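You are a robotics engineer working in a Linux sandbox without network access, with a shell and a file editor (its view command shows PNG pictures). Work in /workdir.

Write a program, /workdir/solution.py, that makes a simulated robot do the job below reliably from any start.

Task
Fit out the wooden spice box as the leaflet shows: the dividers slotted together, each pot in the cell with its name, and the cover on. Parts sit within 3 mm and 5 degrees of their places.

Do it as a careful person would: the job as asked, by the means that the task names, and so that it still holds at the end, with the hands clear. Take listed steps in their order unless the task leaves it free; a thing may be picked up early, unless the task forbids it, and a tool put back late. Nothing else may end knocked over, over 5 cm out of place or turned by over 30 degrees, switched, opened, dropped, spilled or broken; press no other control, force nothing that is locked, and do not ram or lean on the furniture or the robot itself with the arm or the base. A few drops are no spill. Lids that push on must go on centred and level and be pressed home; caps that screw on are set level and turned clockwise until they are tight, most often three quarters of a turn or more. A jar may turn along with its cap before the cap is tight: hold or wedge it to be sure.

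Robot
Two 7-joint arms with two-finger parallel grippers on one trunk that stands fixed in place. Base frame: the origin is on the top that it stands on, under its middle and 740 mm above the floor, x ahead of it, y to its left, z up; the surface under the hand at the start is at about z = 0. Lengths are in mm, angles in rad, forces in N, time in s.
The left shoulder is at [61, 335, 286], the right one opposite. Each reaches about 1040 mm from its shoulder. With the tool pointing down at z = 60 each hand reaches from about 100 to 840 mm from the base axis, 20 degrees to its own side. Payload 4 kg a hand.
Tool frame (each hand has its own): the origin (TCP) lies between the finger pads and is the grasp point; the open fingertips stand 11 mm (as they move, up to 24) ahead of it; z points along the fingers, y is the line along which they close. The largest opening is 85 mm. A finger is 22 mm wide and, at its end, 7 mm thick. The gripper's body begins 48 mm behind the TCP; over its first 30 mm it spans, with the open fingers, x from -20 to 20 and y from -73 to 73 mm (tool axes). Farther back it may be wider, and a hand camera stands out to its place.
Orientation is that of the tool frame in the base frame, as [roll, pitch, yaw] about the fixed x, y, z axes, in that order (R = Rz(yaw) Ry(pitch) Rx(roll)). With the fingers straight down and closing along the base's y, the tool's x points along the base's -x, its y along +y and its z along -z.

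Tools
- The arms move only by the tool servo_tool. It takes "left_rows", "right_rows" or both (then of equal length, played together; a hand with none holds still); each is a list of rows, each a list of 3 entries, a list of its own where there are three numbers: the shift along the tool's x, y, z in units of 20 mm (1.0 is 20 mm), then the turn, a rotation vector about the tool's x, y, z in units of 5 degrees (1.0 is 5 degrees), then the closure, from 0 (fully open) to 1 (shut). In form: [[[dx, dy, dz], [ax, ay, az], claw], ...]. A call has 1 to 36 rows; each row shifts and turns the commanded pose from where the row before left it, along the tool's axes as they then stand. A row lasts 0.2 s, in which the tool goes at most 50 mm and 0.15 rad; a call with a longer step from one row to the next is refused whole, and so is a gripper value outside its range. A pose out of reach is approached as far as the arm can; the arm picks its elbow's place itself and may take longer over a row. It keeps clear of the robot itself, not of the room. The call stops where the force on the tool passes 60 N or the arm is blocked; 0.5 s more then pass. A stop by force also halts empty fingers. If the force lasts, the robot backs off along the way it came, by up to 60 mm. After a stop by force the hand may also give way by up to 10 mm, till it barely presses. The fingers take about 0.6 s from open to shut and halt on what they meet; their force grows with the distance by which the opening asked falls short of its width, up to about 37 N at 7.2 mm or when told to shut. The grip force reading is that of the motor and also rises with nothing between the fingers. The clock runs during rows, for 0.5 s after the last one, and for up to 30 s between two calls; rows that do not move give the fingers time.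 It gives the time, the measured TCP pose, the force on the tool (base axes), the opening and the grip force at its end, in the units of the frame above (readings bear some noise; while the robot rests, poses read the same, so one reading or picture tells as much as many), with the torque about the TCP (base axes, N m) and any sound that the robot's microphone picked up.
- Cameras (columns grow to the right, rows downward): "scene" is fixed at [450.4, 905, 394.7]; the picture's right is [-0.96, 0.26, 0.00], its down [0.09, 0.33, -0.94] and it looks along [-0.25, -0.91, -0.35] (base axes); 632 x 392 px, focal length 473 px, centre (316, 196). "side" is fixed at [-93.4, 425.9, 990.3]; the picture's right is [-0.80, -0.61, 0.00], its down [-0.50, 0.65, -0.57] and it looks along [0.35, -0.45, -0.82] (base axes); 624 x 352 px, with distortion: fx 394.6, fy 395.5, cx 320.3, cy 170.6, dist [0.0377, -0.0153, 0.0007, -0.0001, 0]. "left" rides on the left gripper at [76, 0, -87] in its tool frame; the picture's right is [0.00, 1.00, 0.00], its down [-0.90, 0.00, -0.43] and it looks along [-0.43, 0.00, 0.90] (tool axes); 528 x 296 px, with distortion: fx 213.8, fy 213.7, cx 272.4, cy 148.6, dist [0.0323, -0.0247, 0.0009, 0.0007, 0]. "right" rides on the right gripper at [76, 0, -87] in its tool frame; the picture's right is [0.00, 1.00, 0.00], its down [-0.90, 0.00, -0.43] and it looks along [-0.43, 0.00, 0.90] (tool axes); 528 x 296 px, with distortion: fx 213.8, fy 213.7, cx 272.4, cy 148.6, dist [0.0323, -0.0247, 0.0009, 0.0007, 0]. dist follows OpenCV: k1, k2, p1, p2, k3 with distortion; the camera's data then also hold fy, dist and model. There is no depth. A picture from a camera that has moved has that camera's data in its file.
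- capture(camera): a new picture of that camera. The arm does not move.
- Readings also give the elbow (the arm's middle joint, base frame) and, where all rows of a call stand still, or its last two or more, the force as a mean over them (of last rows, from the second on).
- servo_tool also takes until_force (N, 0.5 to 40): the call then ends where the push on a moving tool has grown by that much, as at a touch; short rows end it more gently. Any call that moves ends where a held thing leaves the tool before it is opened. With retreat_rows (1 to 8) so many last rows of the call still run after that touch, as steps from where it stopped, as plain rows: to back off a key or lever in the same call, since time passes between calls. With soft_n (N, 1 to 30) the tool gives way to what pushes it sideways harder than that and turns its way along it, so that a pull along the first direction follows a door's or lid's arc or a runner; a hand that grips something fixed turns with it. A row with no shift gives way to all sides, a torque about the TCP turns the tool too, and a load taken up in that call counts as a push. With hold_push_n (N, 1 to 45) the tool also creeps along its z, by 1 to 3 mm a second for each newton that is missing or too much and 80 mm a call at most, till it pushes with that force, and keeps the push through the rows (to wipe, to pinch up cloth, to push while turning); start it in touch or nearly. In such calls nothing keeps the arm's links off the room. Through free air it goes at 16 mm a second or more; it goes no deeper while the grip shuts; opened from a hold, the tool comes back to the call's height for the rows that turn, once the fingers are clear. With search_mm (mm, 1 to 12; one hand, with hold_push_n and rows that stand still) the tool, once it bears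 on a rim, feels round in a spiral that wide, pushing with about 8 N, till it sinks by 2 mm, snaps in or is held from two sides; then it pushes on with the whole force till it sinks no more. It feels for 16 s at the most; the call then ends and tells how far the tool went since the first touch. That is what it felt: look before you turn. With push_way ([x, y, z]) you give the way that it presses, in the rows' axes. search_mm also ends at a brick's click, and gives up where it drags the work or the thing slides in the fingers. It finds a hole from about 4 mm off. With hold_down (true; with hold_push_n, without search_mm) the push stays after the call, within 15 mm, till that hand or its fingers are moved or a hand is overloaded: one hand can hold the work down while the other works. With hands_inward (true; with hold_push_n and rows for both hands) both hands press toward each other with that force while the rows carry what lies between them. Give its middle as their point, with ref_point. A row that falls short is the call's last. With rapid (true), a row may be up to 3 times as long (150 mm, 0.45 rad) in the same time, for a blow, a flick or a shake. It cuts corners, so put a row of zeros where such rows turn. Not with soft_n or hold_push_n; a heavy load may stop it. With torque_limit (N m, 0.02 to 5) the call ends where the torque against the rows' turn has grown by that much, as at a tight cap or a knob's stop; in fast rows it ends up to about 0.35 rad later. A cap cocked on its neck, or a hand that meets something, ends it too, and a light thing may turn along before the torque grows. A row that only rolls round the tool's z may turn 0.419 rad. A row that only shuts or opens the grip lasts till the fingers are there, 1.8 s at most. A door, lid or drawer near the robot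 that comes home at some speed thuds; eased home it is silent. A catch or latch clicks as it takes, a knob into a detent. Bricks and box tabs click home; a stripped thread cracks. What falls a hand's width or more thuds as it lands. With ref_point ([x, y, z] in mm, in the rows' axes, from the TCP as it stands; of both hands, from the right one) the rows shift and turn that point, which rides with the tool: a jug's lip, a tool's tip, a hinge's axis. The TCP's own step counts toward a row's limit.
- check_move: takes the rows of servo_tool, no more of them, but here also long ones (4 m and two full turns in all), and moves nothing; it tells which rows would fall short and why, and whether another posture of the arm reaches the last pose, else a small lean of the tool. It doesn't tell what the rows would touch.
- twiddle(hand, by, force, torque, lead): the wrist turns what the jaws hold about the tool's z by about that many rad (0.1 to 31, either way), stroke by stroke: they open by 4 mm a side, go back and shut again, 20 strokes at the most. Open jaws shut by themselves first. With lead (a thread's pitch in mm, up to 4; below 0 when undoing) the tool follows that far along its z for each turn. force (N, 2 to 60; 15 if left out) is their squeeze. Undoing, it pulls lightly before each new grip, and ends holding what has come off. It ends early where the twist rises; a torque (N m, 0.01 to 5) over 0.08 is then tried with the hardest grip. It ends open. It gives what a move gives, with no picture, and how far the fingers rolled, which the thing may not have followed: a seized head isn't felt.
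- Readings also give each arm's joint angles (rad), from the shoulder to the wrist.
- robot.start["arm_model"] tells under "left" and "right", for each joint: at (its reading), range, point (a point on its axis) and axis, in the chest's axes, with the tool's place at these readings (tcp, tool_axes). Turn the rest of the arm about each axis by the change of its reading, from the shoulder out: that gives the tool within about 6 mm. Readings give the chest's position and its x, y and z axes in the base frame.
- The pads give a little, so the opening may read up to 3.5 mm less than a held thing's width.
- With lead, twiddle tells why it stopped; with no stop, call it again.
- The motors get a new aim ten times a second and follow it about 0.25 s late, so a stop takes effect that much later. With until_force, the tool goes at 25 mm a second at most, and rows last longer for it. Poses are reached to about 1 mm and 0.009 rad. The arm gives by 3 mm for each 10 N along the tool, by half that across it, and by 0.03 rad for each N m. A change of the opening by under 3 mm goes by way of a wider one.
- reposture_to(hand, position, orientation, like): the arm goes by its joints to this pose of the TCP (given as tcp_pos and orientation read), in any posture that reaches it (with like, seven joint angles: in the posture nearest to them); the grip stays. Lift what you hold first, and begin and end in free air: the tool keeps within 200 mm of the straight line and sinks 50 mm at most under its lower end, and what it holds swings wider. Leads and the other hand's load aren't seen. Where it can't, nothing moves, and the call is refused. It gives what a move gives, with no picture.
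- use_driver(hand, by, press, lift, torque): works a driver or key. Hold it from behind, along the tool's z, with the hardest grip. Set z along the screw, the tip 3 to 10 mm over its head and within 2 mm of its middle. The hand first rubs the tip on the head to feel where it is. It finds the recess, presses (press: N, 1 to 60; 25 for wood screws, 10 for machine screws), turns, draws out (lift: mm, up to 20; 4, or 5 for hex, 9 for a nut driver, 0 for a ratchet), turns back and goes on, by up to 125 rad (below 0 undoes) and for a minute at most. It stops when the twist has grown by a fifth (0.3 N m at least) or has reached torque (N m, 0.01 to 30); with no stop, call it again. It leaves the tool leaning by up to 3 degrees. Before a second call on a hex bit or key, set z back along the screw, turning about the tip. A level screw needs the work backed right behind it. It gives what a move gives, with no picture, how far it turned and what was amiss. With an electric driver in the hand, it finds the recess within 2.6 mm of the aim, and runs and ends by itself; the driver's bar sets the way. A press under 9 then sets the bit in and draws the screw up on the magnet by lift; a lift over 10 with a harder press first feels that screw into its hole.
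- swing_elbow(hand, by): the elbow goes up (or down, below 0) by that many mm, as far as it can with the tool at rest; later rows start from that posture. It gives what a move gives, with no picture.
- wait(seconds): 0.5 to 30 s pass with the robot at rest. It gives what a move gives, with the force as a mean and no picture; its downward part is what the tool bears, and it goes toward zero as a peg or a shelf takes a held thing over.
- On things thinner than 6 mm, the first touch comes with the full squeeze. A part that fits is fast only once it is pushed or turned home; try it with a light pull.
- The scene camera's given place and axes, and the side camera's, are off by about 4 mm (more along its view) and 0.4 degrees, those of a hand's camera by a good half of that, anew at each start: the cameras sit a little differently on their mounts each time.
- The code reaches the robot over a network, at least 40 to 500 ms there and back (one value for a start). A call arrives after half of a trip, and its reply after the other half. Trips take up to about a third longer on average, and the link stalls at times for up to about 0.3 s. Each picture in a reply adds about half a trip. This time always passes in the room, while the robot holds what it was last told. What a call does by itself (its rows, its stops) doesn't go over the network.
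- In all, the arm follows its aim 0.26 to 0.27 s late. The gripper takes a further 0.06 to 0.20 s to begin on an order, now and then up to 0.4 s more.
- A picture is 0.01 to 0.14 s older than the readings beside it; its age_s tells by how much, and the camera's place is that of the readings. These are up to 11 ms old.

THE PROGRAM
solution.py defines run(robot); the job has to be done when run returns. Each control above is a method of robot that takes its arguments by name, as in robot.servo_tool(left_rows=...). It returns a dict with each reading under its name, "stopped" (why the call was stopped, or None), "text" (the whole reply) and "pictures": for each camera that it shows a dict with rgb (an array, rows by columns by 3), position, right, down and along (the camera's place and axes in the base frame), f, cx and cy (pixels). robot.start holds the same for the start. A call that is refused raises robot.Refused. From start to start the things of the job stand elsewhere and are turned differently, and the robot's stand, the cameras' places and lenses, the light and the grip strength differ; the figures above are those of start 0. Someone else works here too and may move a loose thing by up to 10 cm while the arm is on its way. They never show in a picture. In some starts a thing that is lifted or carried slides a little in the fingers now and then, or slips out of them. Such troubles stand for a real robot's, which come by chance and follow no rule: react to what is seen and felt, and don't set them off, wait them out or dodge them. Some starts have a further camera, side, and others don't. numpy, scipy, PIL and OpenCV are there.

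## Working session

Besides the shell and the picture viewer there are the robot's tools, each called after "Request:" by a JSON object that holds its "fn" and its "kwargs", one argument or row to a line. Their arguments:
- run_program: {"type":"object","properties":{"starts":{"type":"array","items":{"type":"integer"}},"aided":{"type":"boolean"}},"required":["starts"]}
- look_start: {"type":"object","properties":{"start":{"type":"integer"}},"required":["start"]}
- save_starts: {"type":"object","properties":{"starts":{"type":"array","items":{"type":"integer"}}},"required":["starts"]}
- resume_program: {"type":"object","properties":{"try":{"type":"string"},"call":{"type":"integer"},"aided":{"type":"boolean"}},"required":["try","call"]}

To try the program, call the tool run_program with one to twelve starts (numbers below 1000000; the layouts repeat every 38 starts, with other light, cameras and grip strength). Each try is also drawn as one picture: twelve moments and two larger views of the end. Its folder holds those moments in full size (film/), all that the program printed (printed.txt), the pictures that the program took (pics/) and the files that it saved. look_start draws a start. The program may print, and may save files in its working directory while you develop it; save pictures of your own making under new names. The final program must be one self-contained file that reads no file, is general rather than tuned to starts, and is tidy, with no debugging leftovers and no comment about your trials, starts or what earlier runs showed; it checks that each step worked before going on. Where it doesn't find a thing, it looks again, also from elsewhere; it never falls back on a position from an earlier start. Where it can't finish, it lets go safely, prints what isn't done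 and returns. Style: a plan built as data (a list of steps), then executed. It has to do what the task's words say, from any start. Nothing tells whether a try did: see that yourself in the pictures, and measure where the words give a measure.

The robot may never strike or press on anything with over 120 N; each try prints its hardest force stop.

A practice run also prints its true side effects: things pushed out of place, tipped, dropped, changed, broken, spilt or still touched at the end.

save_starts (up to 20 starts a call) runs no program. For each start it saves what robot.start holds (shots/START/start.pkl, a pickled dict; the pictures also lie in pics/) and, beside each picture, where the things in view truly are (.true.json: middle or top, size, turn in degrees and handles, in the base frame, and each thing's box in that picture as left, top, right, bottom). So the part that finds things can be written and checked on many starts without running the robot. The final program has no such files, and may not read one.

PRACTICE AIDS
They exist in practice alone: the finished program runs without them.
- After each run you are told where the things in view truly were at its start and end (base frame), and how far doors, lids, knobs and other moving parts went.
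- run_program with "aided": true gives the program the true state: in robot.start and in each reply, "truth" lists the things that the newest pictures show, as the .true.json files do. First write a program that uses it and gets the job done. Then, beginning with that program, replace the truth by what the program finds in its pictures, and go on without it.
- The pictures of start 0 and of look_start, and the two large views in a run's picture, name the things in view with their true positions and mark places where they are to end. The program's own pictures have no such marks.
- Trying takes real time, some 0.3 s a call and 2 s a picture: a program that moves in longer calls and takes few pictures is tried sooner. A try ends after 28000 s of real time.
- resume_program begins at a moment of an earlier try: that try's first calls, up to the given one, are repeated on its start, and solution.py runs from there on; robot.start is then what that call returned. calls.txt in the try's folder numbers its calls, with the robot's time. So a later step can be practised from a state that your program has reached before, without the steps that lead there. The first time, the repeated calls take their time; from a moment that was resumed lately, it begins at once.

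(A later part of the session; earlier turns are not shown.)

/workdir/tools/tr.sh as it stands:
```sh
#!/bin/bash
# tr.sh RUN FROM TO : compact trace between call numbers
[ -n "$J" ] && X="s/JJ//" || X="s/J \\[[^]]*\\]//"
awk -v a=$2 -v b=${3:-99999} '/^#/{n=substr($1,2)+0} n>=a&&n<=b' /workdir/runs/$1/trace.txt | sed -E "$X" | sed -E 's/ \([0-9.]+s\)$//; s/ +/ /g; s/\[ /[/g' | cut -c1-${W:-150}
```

```bash
cd /workdir; W=125 bash tools/tr.sh 020_start2 191 312 | sed -E 's/ F \[[^]]*\]//' | grep -v "PIC\|locate"
```

```text
 search turmeric at [381.8 -120.9] True [452.2 -209.2 24.5 4.2 90. ]
 plan turmeric right tool [475.9 -207.4 52.6] lean 0
#192 436s go>travel>go r[6] [475.4 -207.4 152.1] gap 58.1 
 refine turmeric 0.93 [452.4 -210.2 24.5 4.3 90. ]
 plan turmeric right tool [476.1 -208.4 52.6] lean 0
#194 442s put>pick_up>slide r[5] [475.7 -208.6 80.8] gap 58.1 
 refine turmeric 0.78 [452.2 -210.2 24.5 -174.4 90. ]
#196 446s put>pick_up>feel r[9] [476.2 -208.7 53.2] gap 58.1 
 refine turmeric 0.69 [452.3 -210.8 24.5 -176. 90. ]
#198 448s pick_up>take>set_opening r[1] [476.4 -208.7 53.6] gap 48.1 
#199 450s put>pick_up>step r[5] [475.9 -209.1 83.4] gap 48.1 
#200 455s go>travel>go r[20] [221.6 301.1 139.5] gap 48.1 
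 check_hold grip [-0.6 -23.8 28.7 69.4 69.3 -69.7]
#202 457s put>set_aside>slide r[3] [222.6 300.3 122.6] gap 48.1 
#203 460s put>set_aside>step r[12] [222.3 299.8 69.6] gap 48.1 
#204 464s put>set_aside>step r[20] [222.7 299.7 53.7] gap 48.1 STOP stopped in row 14 (right hand): the forc
#205 465s let_go>release>set_opening r[1] [222.7 299.7 53.6] gap 58.0 
#206 466s put>set_aside>let_go r[5] [222.9 299.1 116.6] gap 58.0 
#207 467s carry_out>recover>step r[1] [223. 299. 116.3] gap 58.0 
#208 470s carry_out>recover>step r[7] [223.1 299.6 125.3] gap 58.0 
 plan turmeric right tool [237.2 295.1 37.5] lean 30
#209 474s go>travel>go r[14] [285.2 282.5 124.4] gap 58.0 
 refine turmeric 0.80 [199.5 306.6 24.5 -104.8 90. ]
 plan turmeric left tool [243.5 295.7 34.7] lean 45
#211 480s park>travel>go r[22] [350.2 -524.1 428.9] gap 58.0 
#212 484s go>travel>go l[18] [314.8 282.6 104.4] gap 58.0 
 refine turmeric 0.86 [198.2 306.4 24.5 -104.9 90. ]
 plan turmeric right tool [236. 297.1 37. ] lean 30
#214 490s park>travel>go l[18] [437.1 -47.7 699.7] gap 58.0 
#215 495s go>travel>go r[22] [284.8 288.8 123. ] gap 58.0 
 refine turmeric 0.81 [199.9 305.9 24.7 -104.4 90. ]
 plan turmeric left tool [244. 295.4 34.9] lean 45
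#217 502s park>travel>go r[22] [344.8 -523.9 431.4] gap 58.0 
#218 506s go>travel>go l[18] [313.8 283.1 103.7] gap 58.0 
 refine turmeric 0.86 [198.7 307. 24.6 -105.3 90. ]
 plan turmeric right tool [236.5 297.4 37. ] lean 30
#220 512s park>travel>go l[18] [440.7 -45.4 701.2] gap 58.0 
#221 517s go>travel>go r[22] [288.6 290.1 124.7] gap 58.0 
 refine turmeric 0.81 [199.6 306.5 24.7 -104.7 90. ]
 plan turmeric left tool [243.6 295.8 34.9] lean 45
#223 523s park>travel>go r[22] [349.1 -523.9 429.2] gap 58.0 
#224 528s go>travel>go l[18] [311.9 282.7 105.3] gap 58.0 
 refine turmeric 0.86 [198.6 306.7 24.6 -105.3 90. ]
>>> no steady grip on the turmeric was found
#226 529s carry_out>recover>step l[1] [311.9 282.7 105.3] gap 58.0 
#227 531s carry_out>recover>step l[7] [312.5 281.8 124.7] gap 58.0 
#228 534s go>travel>go l[9] [255.9 272.5 152.8] gap 58.0 
#230 536s go>travel>go l[7] [266.7 300.1 153.3] gap 58.0 
#232 539s go>travel>go l[7] [255.9 271.8 153.2] gap 58.0 
 search turmeric at [221.6 300.5] True [200.4 305.7 24.5 -14.9 90. ]
 plan turmeric right tool [238.1 296. 37. ] lean 30
#234 568s park>travel>go l[17] [438.1 -45.7 699.6] gap 58.0 
#235 573s go>travel>go r[22] [284.4 282.2 120.7] gap 58.0 
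 refine turmeric 0.76 [199.7 306.6 24.7 -104.6 90. ]
 plan turmeric left tool [243.6 295.8 34.9] lean 45
#237 580s park>travel>go r[22] [352. -523.8 430. ] gap 58.0 
#238 584s go>travel>go l[18] [314.9 281.2 105.1] gap 58.0 
 refine turmeric 0.86 [198.7 306.8 24.6 -105.2 90. ]
 plan turmeric right tool [236.5 297.4 37. ] lean 30
#240 590s park>travel>go l[18] [439.1 -44.9 699.8] gap 58.0 
#241 595s go>travel>go r[22] [287.1 288.6 121.2] gap 58.0 
 refine turmeric 0.79 [199.8 306.6 24.8 -104.8 90. ]
 plan turmeric left tool [243.8 295.7 35. ] lean 45
#243 602s park>travel>go r[22] [348.8 -523.8 430.6] gap 58.0 
#244 606s go>travel>go l[18] [316.9 280.9 104.6] gap 58.0 
 refine turmeric 0.85 [198.7 307. 24.6 -105.3 90. ]
 plan turmeric right tool [236.5 297.4 37. ] lean 30
#246 612s park>travel>go l[18] [438.6 -45.1 699.9] gap 58.0 
#247 617s go>travel>go r[22] [287.7 290. 124.8] gap 58.0 
 refine turmeric 0.79 [200.1 306. 24.8 -104.7 90. ]
 plan turmeric left tool [244. 295.2 35. ] lean 45
#249 624s park>travel>go r[22] [348.7 -523.6 429.6] gap 58.0 
#250 628s go>travel>go l[18] [311.4 280.3 104. ] gap 58.0 
 refine turmeric 0.87 [198.6 306.7 24.5 -105.2 90. ]
>>> no steady grip on the turmeric was found
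#252 630s carry_out>recover>step l[1] [311.6 280.1 104.4] gap 58.0 
#253 632s carry_out>recover>step l[7] [312.4 280.8 125.4] gap 58.0 
 plan turmeric right tool [236.4 297.3 37. ] lean 30
#254 637s park>travel>go l[17] [438.9 -44.4 700.8] gap 58.0 
#255 642s go>travel>go r[22] [285.4 287.6 120.3] gap 58.0 
 refine turmeric 0.80 [199.7 306.6 24.5 -104.8 90. ]
 plan turmeric right tool [243. 293.1 34.5] lean 46
#257 650s go>travel>go r[28] [287.1 285.1 120.4] gap 58.0 
#258 651s go>travel>go r[26] [286.3 282.7 119.8] gap 58.0 
#259 660s go>travel>go r[26] [296.6 273.3 115. ] gap 58.0 
#260 661s go>travel>go r[0] [296.8 273.2 115.3] gap 58.0 
#261 663s travel>go>go_home r[14] [261.3 184. 346.5] gap 58.0 
#262 670s go>go_home>straighten r[0] [349.9 -524.3 430.2] gap 58.0 
>>> the right arm fell short
#263 671s carry_out>recover>step r[1] [350.1 -524.2 430. ] gap 58.0 
#264 673s carry_out>recover>step r[7] [350.1 -524.2 430.1] gap 58.0 
 plan turmeric right tool [243. 293.1 34.5] lean 46
#265 687s go>travel>go r[34] [308. 252.8 109.6] gap 58.0 
#266 688s go>travel>go r[2] [307.3 260.5 99.4] gap 58.0 
#267 690s go>travel>go r[0] [307.4 260.4 99.9] gap 58.0 
 refine turmeric 0.80 [202. 305.6 24.5 -14.9 90. ]
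 plan turmeric right tool [239.7 296.1 37. ] lean 30
#269 698s go>travel>go r[28] [288.3 284.1 124.1] gap 58.0 
 refine turmeric 0.77 [199.7 306.9 24.5 -104.9 90. ]
 plan turmeric left tool [243.6 295.9 34.7] lean 45
#271 705s park>travel>go r[22] [354.8 -524.2 431.8] gap 58.0 
#272 706s travel>go>go_home r[4] [352. -522.1 378.2] gap 58.0 
#273 712s go>go_home>straighten r[0] [349.7 -523.9 429.9] gap 58.0 
#274 714s park>travel>go r[3] [349.7 -523.8 430.1] gap 58.0 
#275 718s go>travel>go l[18] [312.7 281.8 104.6] gap 58.0 
 refine turmeric 0.86 [198.6 306.5 24.5 -105.2 90. ]
 plan turmeric right tool [236.4 297. 37. ] lean 30
#277 724s park>travel>go l[18] [438. -44.2 700.3] gap 58.0 
#278 729s go>travel>go r[22] [285.9 292.4 128.7] gap 58.0 
 refine turmeric 0.78 [200.2 306.4 24.8 -104.7 90. ]
 plan turmeric right tool [238.1 297.2 37.3] lean 30
#280 733s put>pick_up>slide r[5] [251.7 294.5 60.6] gap 58.0 
 refine turmeric 0.82 [201.1 306.6 25.4 -105.2 89.6]
#282 736s put>pick_up>feel r[8] [237.5 295.9 38.2] gap 58.0 
 refine turmeric 0.80 [200.6 305.6 25.4 -104.5 89.6]
#284 738s pick_up>take>set_opening r[1] [237.7 296. 38.6] gap 50.0 
#285 740s put>pick_up>step r[5] [238.1 295.8 68.4] gap 50.0 
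#286 747s go>travel>go r[28] [603.9 -431.1 123. ] gap 50.0 
#287 751s go>travel>go r[0] [603.9 -430.7 123.4] gap 50.0 
 check_hold grip [-27.1 0.3 30.2 53. -43. -92.9]
#289 753s put>set_aside>slide r[3] [604.1 -432.5 108.4] gap 50.0 
#290 756s put>set_aside>step r[12] [603.3 -432.7 52.7] gap 50.0 
#291 759s put>set_aside>step r[20] [603.6 -431.8 39.8] gap 50.0 STOP stopped in row 12 (right hand): the fo
#292 760s let_go>release>set_opening r[1] [602.6 -432.3 40. ] gap 57.6 
#293 762s put>set_aside>let_go r[5] [597.5 -455.4 89. ] gap 57.6 
#294 763s carry_out>recover>step r[1] [597.5 -455.5 88.9] gap 57.6 
#295 765s carry_out>recover>step r[7] [598.4 -455.6 125. ] gap 57.6 
#296 768s go>travel>go r[10] [628.3 -379.8 152.2] gap 57.6 
#298 773s go>travel>go r[18] [641.2 -449.1 152.5] gap 57.6 
#300 776s go>travel>go r[7] [614.3 -464.1 153.6] gap 57.6 
 search turmeric at [606.4 -419.5] True [605.9 -418. 0. 1. 0. ]
 plan turmeric right tool [605.9 -418. 54.2] lean 0
#302 800s go>travel>go r[4] [606.1 -418.1 154.4] gap 57.6 
 refine turmeric 0.74 [605.5 -417.7 -0. 0. 0. ]
 plan turmeric right tool [605.5 -417.7 54.2] lean 0
#304 803s put>pick_up>slide r[5] [605.6 -417.6 81.8] gap 57.6 
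 refine turmeric 0.78 [605.6 -417.2 -0. 1.5 0. ]
#306 806s put>pick_up>feel r[8] [605.9 -417.8 53.2] gap 57.6 
 refine turmeric 0.82 [605.3 -417.1 0. 0.5 0. ]
#308 808s pick_up>take>set_opening r[1] [606.4 -418.6 53.9] gap 50.0 
#309 810s put>pick_up>step r[5] [606.8 -418.2 84. ] gap 50.0 
#310 818s go>travel>go r[34] [425.3 -158.7 149.8] gap 50.0 
#311 821s go>travel>go r[12] [365.6 -72.7 153.5] gap 50.0 
 refine box 0.90 [334.9 -137.7 -0. -89.3 0. ]
 check_hold grip [0. 0.1 53.5 0.1 0.3 89.5]
```

```bash
cd /workdir; grep -n "refine box\|TEST" runs/020_start2/trace.txt | awk '{print $1,$4,$5,$6,$7,$8}' | sed -n '8,24p'; J=1 W=200 bash tools/tr.sh 020_start2 255 261 | grep "^#" | sed -E 's/ F \[[^]]*\]//'; bash tools/tr.sh 020_start2 60 76
```

```text
78: 0.89 [ 338.4 -128.1 3.6
96:>>> long divider   
125: 0.86 [ 334.5 -129.7 0.
135: 0.84 [ 334.5 -129.8 0.
151: 0.90 [ 335. -129.8 0.
172: 0.86 [ 334.8 -130.2 0.
181: 0.82 [ 334.8 -129.8 0.
197: 0.86 [ 334.9 -130. 0.
217:>>> right divider   
246: 0.81 [ 334.5 -137.5 0.
255: 0.79 [ 334.5 -137.9 0.
261: 0.82 [ 334.4 -137.5 -0.
267: 0.80 [ 334.5 -138. -0.
273: 0.80 [ 334.3 -137.5 -0.
289: 0.80 [ 334.3 -138.3 -0.
309:>>> turmeric    
516: 0.90 [ 334.9 -137.7 -0.
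#255 642s go>travel>go r[22] [285.4 287.6 120.3] gap 58.0 J [0.9 1.2 -0.5 0.5 -0.1 1.6 -1.4] 
#256 642s PIC right put>pick_up>hover
#257 650s go>travel>go r[28] [287.1 285.1 120.4] gap 58.0 J [1.1 1.4 -0.4 0. 0. 1.9 -1.2] 
#258 651s go>travel>go r[26] [286.3 282.7 119.8] gap 58.0 J [1.1 1.4 -0.4 0.1 0.1 1.9 -1.1] 
#259 660s go>travel>go r[26] [296.6 273.3 115. ] gap 58.0 J [1.7 1.6 2.2 1.2 -1.9 1.9 0.8] 
#260 661s go>travel>go r[0] [296.8 273.2 115.3] gap 58.0 J [1.7 1.6 2.2 1.2 -1.9 1.9 0.8] 
#261 663s travel>go>go_home r[14] [261.3 184. 346.5] gap 58.0 J [1.8 1.1 2.1 1.2 -1.3 2. 1. ] 
#60 151s carry_out>recover>step l[7] [334.1 -148.6 132.9] F [-0.4 -0.6 0.3] gap 14.8 
#61 153s go>travel>go l[6] [311.3 -168. 152.5] F [0.1 0. 0.2] gap 14.8 
#62 153s PIC left seek>search>look_at
#63 156s go>travel>go l[10] [356.4 -169. 154.5] F [0.4 -1. 0.1] gap 14.8 
#64 156s PIC left seek>search>look_at
#65 159s go>travel>go l[10] [377.7 -130.2 152.4] F [-0.6 0. 0.7] gap 14.8 
#66 159s PIC left seek>search>look_at
 search long divider at [333.7 -129.9] True [334.7 -133.4 35.8 90.1 9.5]
 plan long divider left tool [334.7 -147.8 58.9] lean 9
#67 178s go>travel>go l[14] [335.6 -131.8 158.1] F [0.2 0. -0.1] gap 14.8 
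#68 178s PIC left put>pick_up>hover
 refine long divider 0.96 [334.5 -133.5 35.8 90.1 9.5]
 refine long divider 0.96 [334.5 -133.5 35.8 90.1 9.5]
 locate long divider [334.5 -133.5 35.8 90.1 9.5]
 plan long divider left tool [334.5 -147.8 58.9] lean 9
#69 181s put>pick_up>slide l[5] [333.9 -143.1 85.8] F [-0.5 0.3 -0.7] gap 14.8 
#70 181s PIC left carry_out>put>pick_up
 refine long divider 0.95 [334.9 -133.4 35.8 90.1 9.5]
#71 184s put>pick_up>feel l[8] [335.4 -147.5 59.1] F [-0.2 -0.4 -0.5] gap 14.8 
#72 184s PIC left carry_out>put>pick_up
 refine long divider 0.94 [334.8 -133.6 35.8 90. 9.5]
#73 186s pick_up>take>set_opening l[1] [335.5 -147.5 59.3] F [0.3 -0.6 0.2] gap 4.1 
#74 187s put>pick_up>step l[5] [334.8 -147.1 89.4] F [-0.2 0.7 -0.2] gap 4.1 
#75 189s go>travel>go l[5] [336. -147.8 133.4] F [0.1 -0.5 -0.1] gap 4.1 
#76 189s PIC left approach>approach>glance
 refine box 0.86 [334.5 -129.7 0. -89.9 0. ]
 locate box [334.5 -129.7 0. -89.9 0. ]
```

```bash
cd /workdir; ls; wc -l src/*; cat build.sh; cat src/a_head.py src/b_shapes.py
```

```text
build.sh
hist
pics
runs
shots
solution.py
src
start0
tmp
tools
   141 src/a_head.py
   171 src/b_shapes.py
   257 src/c_sight.py
   289 src/d_search.py
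    65 src/dev_collect.py
    23 src/dev_drop.txt
    62 src/dev_ins.py
    88 src/dev_rec.py
   315 src/e_arm.py
   807 src/f_job.py
  2218 total
#!/bin/bash
# build.sh [rec [PDIV PPOT PCOV SALT [LAST]]]
cd /workdir; cat src/[a-z]_*.py ${1:+src/dev_$1.py} > solution.py
[ -n "$2" ] && { echo "PDIV, PPOT, PCOV, SALT = $2, $3, $4, $5"; cat src/dev_drop.txt; echo "PLAN = PLAN[:${6:-99}]"; } >> solution.py
python3 -c "import ast;ast.parse(open('solution.py').read())"; wc -l solution.py
"""Fit out the spice box: slot the dividers in, set the six pots in their cells, put the cover on.

Everything is found with the hand cameras. Poses are 4 x 4 matrices in the base frame, lengths
are in mm and angles in rad. The job is the list PLAN at the end of this file.
"""
import copy
import itertools
from collections import namedtuple

import cv2
import numpy as np
from scipy.ndimage import gaussian_filter1d, maximum_filter
from scipy.optimize import linear_sum_assignment
from scipy.spatial.distance import cdist
from scipy.spatial.transform import Rotation

# ---------------------------------------------------------------------------------------------
# The parts. The frames of the box, the cover and the pots lie in the middle of their undersides,
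# that of a divider in its very middle; x runs along the long side or the lettering.
# ---------------------------------------------------------------------------------------------
BOX_OUTER, BOX_LIP, BOX_INNER = (103.8, 71.8), (98.25, 66.25), (94.1, 62.1)     # half sizes
FLOOR_Z, SHOULDER_Z, GUIDE_Z, LIP_Z = 8.5, 30.7, 33.7, 37.7
DOT_RADIUS, DOT_OFFSET = 12.2, -0.95
DIVIDER_HEIGHT, DIVIDER_THICKNESS, NOTCH, CROSSING = 25.6, 4.0, 5.8, 32.0
DIVIDER_HALF = {"long": 93.2, "short": 61.2}
BOARD_Z = 12.0
RACK_Z, SLOT_Z = BOARD_Z + DIVIDER_HEIGHT / 2, FLOOR_Z + DIVIDER_HEIGHT / 2     # of a divider's middle
POT_RADIUS, JAR_RADIUS, WINDOW_RADIUS = 24.5, 23.8, 20.9
POT_HEIGHT, LID_HEIGHT = 47.5, 11.3
COVER_TOP, COVER_WINDOW, COVER_INNER = (103.4, 71.4), (88.3, 56.4), (99.5, 67.2)
COVER_BAR, COVER_HEIGHT, COVER_REST = 8.85, 34.0, 7.0           # it may rest on the edge of a board
KNOB_RADIUS, KNOB_FOOT, KNOB_TOP = 10.8, 45.0, 57.2
LEAFLET_HALF, LEAFLET_SLOPE, LEAFLET_LEAN = 210.0, 306.0, np.radians(30)
CELLS = {"turmeric": (-64.0, 32.0), "chilli": (0.0, 32.0), "cardamom": (64.0, 32.0),
         "salt": (-64.0, -32.0), "mustard": (0.0, -32.0), "cumin": (64.0, -32.0)}
LETTERING = {"turmeric": (30.7, 4.0), "chilli": (30.3, 6.7), "cardamom": (31.0, 3.8),      # width and height
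             "salt": (26.2, 7.5), "mustard": (30.5, 4.5), "cumin": (30.5, 6.7)}


class Trouble(Exception):
    """A step did not go as planned."""


class Lost(Trouble):
    """A thing has to be looked for."""

    def __init__(self, name):
        super().__init__(f"the {name} is not in sight")
        self.name = name


class Dropped(Exception):
    """The fingers don't hold what they should."""


# ---------------------------------------------------------------------------------------------
# Geometry
# ---------------------------------------------------------------------------------------------
DEG = np.pi / 180
DOWN = np.diag([-1.0, 1.0, -1.0, 1.0])


def shift(x=0.0, y=0.0, z=0.0):
    pose = np.eye(4)
    pose[:3, 3] = x, y, z
    return pose


def turn(x=0.0, y=0.0, z=0.0):
    pose = np.eye(4)
    pose[:3, :3] = cv2.Rodrigues(np.array([x, y, z], float))[0]
    return pose


def twist(six):
    """The pose of a shift and a rotation vector."""
    return shift(*six[:3]) @ turn(*six[3:])


def untwist(pose):
    return np.r_[pose[:3, 3], Rotation.from_matrix(pose[:3, :3]).as_rotvec()]


def inverse(pose):
    return np.linalg.inv(pose)


def carry(pose, points):
    return np.asarray(points, float) @ pose[:3, :3].T + pose[:3, 3]


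def unit(vectors):
    return vectors / (np.linalg.norm(vectors, axis=-1, keepdims=True) + 1e-12)


def wrap(angle):
    return (angle + np.pi) % (2 * np.pi) - np.pi


def yaw_of(pose):
    return np.arctan2(pose[1, 0], pose[0, 0])


def tilt_of(pose):
    return np.arccos(np.clip(pose[2, 2], -1, 1))


def slope_and_roll(pose):
    """What is left of an orientation without its yaw: a turn about y, and one about x after it."""
    return turn(y=-np.arcsin(np.clip(pose[2, 0], -1, 1))), turn(x=np.arctan2(pose[2, 1], pose[2, 2]))


def flat(x, y, z, yaw):
    return shift(x, y, z) @ turn(z=yaw)


def pointing_down(point, yaw, lean=0.0):
    """A tool pose; a positive lean swings the fingers toward the camera's side."""
    return flat(*point, yaw) @ DOWN @ turn(y=lean)


def heading(tool):
    """The turn about the vertical of one or more tool poses, which may lean."""
    return np.arctan2(-tool[..., 1, 0] - tool[..., 0, 1], tool[..., 1, 1] - tool[..., 0, 0])


def yaw_and_swing(tool):
    """Split a tool's orientation into its turn about the vertical and its lean."""
    yaw = heading(tool)
    return yaw, untwist(DOWN @ turn(z=-yaw) @ tool)[3:]


def grid(*axes):
    return np.stack(np.meshgrid(*axes, indexing="ij"), -1).reshape(-1, len(axes))


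def best_of(entries):
    """Of tuples that begin with a score, the one with the highest."""
    return max(entries, key=lambda entry: entry[0])


# ---------------------------------------------------------------------------------------------
# Shapes: what the cameras should see, and what the hands must not hit
# ---------------------------------------------------------------------------------------------
MATERIALS = ["table", "board", "walnut", "beech", "paper", "brass", *CELLS]


def cuboid(material, x, y, z):
    return MATERIALS.index(material), False, np.array([x, y, z], float)


def disc(material, radius, z, x=0.0, y=0.0):
    return MATERIALS.index(material), True, np.array([(x - radius, x + radius), (y - radius, y + radius), z])


def frame(material, outer, inner, z):
    """Four cuboids round a rectangular opening."""
    return ([cuboid(material, (-outer[0], outer[0]), sorted((s * inner[1], s * outer[1])), z) for s in (-1, 1)]
            + [cuboid(material, sorted((s * inner[0], s * outer[0])), (-inner[1], inner[1]), z) for s in (-1, 1)])


class Shape:
    """Cuboids and upright cylinders, square to the shape's own axes."""

    def __init__(self, solids):
        self.material, self.round, spans = map(np.array, zip(*solids))
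        self.middle, self.half = spans.mean(-1), np.ptp(spans, axis=-1) / 2
        self.low, self.high = spans[..., 0].min(0), spans[..., 1].max(0)
        points, tangents = [], []
        for middle, half, is_round in zip(self.middle, self.half, self.round):
            if is_round:
                angles = np.linspace(0, 2 * np.pi, 40, endpoint=False)
                for end in (-1, 1)[int(half[2] < 1):]:
                    points += [middle + half * [np.cos(a), np.sin(a), end] for a in angles]
                    tangents += [[-np.sin(a), np.cos(a), 0] for a in angles]
                continue
            for axis, ends in itertools.product(range(3), grid([-1, 1], [-1, 1])):
                count = max(int(half[axis] / 2), 2)
                shares = (np.arange(count) + 0.5) * 2 / count - 1
                points += [middle + half * np.insert(ends * 1.0, axis, share) for share in shares]
                tangents += [np.eye(3)[axis]] * count
        self.points, self.tangents = np.array(points), np.array(tangents)

    def edges(self, eye):
        """Points and directions of all edges, with the cylinders' outlines as seen from eye."""
        points, tangents = [self.points], [self.tangents]
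        for middle, half in zip(self.middle[self.round], self.half[self.round]):
            out = (eye - middle)[:2]
            count = int(half[2] / 1.5)
            if count and np.hypot(*out) > half[0]:
                sides = np.arctan2(out[1], out[0]) + np.arccos(half[0] / np.hypot(*out)) * np.array([-1, 1])
                angle, share = grid(sides, (np.arange(count) + 0.5) * 2 / count - 1).T
                points.append(middle + half * np.c_[np.cos(angle), np.sin(angle), share])
                tangents.append(np.tile([0.0, 0.0, 1.0], (2 * count, 1)))
        return np.vstack(points), np.vstack(tangents)

    def cast(self, eye, rays):
        """Where rays from eye first meet the shape: distance in ray lengths, material, flat faces' normal."""
        start = (eye - self.middle)[:, None]
        rays = np.where(np.abs(rays) < 1e-9, 1e-9, rays)
        centre, spread = -start / rays, self.half[:, None] / np.abs(rays)
        across = (rays[:, :2] ** 2).sum(-1)
        nearest = -(start[self.round, :, :2] * rays[:, :2]).sum(-1) / across
        chord = nearest ** 2 - ((start[self.round, :, :2] ** 2).sum(-1) - self.half[self.round, :1] ** 2) / across
        centre[self.round, :, :2] = nearest[..., None]
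        spread[self.round, :, :2] = (np.sign(chord) * np.sqrt(np.abs(chord)))[..., None]
        enter = (centre - spread).max(-1)
        enter[(enter > (centre + spread).min(-1)) | (enter < 0)] = np.inf
        solid, each = enter.argmin(0), np.arange(len(rays))
        normal = -np.eye(3)[(centre - spread)[solid, each].argmax(-1)] * np.sign(rays)
        normal[self.round[solid], :2] = 0
        return enter[solid, each], self.material[solid], normal

    def distance(self, points):
        """How far points lie from the shape; far ones are measured from the cuboid round it."""
        def beyond(over):
            return np.linalg.norm(np.maximum(over, 0), axis=-1) + np.minimum(over.max(-1), 0)
        rough = beyond(np.maximum(self.low - points, points - self.high))
        offset = points[rough < 70][:, None] - self.middle
        over = np.abs(offset) - self.half
        over[:, self.round, 0] = np.linalg.norm(offset[:, self.round, :2], axis=-1) - self.half[self.round, 0]
        over[:, self.round, 1] = -np.inf
        rough[rough < 70] = beyond(over).min(-1)
        return rough


def box_shape():
    solids = frame("walnut", BOX_OUTER, BOX_INNER, (0, SHOULDER_Z))
    solids += frame("walnut", BOX_LIP, BOX_INNER, (SHOULDER_Z, LIP_Z))
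    long, wide = BOX_INNER
    solids.append(cuboid("paper", (-long, long), (-wide, wide), (0, FLOOR_Z)))
    solids += [disc(name, DOT_RADIUS, (FLOOR_Z, FLOOR_Z + 0.05), x, y + DOT_OFFSET)
               for name, (x, y) in CELLS.items() if name != "salt"]
    for end, side in grid([-1, 1], [-1, 1]):
        beside = np.sort(side * np.array([2.5, 6.5]))
        solids.append(cuboid("beech", sorted((end * (long - 5), end * long)), beside, (FLOOR_Z, GUIDE_Z)))
        solids += [cuboid("beech", x + beside, sorted((end * (wide - 5), end * wide)), (FLOOR_Z, GUIDE_Z))
                   for x in (-CROSSING, CROSSING)]
    return Shape(solids)


def divider_shape(half, notches, edge):
    """A strip with notches at these x, cut from its upper edge (1) or its lower one (-1)."""
    thick, cuts = (-DIVIDER_THICKNESS / 2, DIVIDER_THICKNESS / 2), [x + s * NOTCH / 2 for x in notches for s in (-1, 1)]
    whole, notched = (sorted((0, side * DIVIDER_HEIGHT / 2)) for side in (-edge, edge))
    return Shape([cuboid("beech", (-half, half), thick, whole)]
                 + [cuboid("beech", x, thick, notched) for x in np.reshape([-half, *cuts, half], (-1, 2))])


def pot_shape(name):
    return Shape([disc(name, JAR_RADIUS, (0, POT_HEIGHT - LID_HEIGHT)),
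                  disc("brass", POT_RADIUS, (POT_HEIGHT - LID_HEIGHT, POT_HEIGHT)),
                  disc(name, WINDOW_RADIUS, (POT_HEIGHT, POT_HEIGHT + 0.1))])


def cover_shape():
    top = (COVER_HEIGHT - 5, COVER_HEIGHT)
    return Shape(frame("walnut", BOX_OUTER, COVER_INNER, (0, top[0]))
                 + frame("walnut", COVER_TOP, COVER_WINDOW, top)
                 + [cuboid("walnut", (-COVER_WINDOW[0], COVER_WINDOW[0]), (-COVER_BAR, COVER_BAR), top),
                    disc("brass", 7.5, (COVER_HEIGHT, KNOB_FOOT)),
                    disc("brass", KNOB_RADIUS, (KNOB_FOOT, KNOB_TOP))])


SHAPES = {"box": box_shape(), "cover": cover_shape(),
          "long": divider_shape(DIVIDER_HALF["long"], (-CROSSING, CROSSING), 1),
          "short": divider_shape(DIVIDER_HALF["short"], (0,), -1),
          "leaflet": Shape([cuboid("paper", (-LEAFLET_HALF, LEAFLET_HALF), (0, 2), (0, LEAFLET_SLOPE))]),
          "stand": Shape([cuboid("paper", (-LEAFLET_HALF, LEAFLET_HALF), (z * np.tan(LEAFLET_LEAN), 200), (0, z))
                          for z in (40, 120, 200)]),
          **{name: pot_shape(name) for name in CELLS}}


class Thing:
    def __init__(self, kind, pose):
        self.kind, self.pose = kind, pose

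    @property
    def shape(self):
        return SHAPES[self.kind]

    @property
    def middle(self):
        return carry(self.pose, (self.shape.low + self.shape.high) / 2)

    @property
    def corners(self):
        """The eight corners round each of its solids."""
        return carry(self.pose, self.shape.middle[:, None] + self.shape.half[:, None] * grid(*[(-1, 1)] * 3))

    def distance(self, points):
        return self.shape.distance(carry(inverse(self.pose), points))


def cast(things, eye, rays):
    """Distance, material, upward share of the normal and thing's number for each ray; -1 is no thing."""
    depth, material = np.full(len(rays), np.inf), np.zeros(len(rays), int)
    upward, owner = np.ones(len(rays)), np.full(len(rays), -1)
    for number, thing in enumerate(things):
        start, ways = carry(inverse(thing.pose), eye), rays @ thing.pose[:3, :3]
        low, high = thing.shape.low, thing.shape.high
        miss = np.linalg.norm(np.cross(unit(ways), (low + high) / 2 - start), axis=-1)
        near = np.flatnonzero(miss < np.linalg.norm(high - low) / 2)
        if len(near):
            far, stuff, normal = thing.shape.cast(start, ways[near])
            first = far < depth[near]
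            near = near[first]
            depth[near], material[near], owner[near] = far[first], stuff[first], number
            upward[near] = normal[first] @ thing.pose[2, :3]
    return depth, material, upward, owner
```

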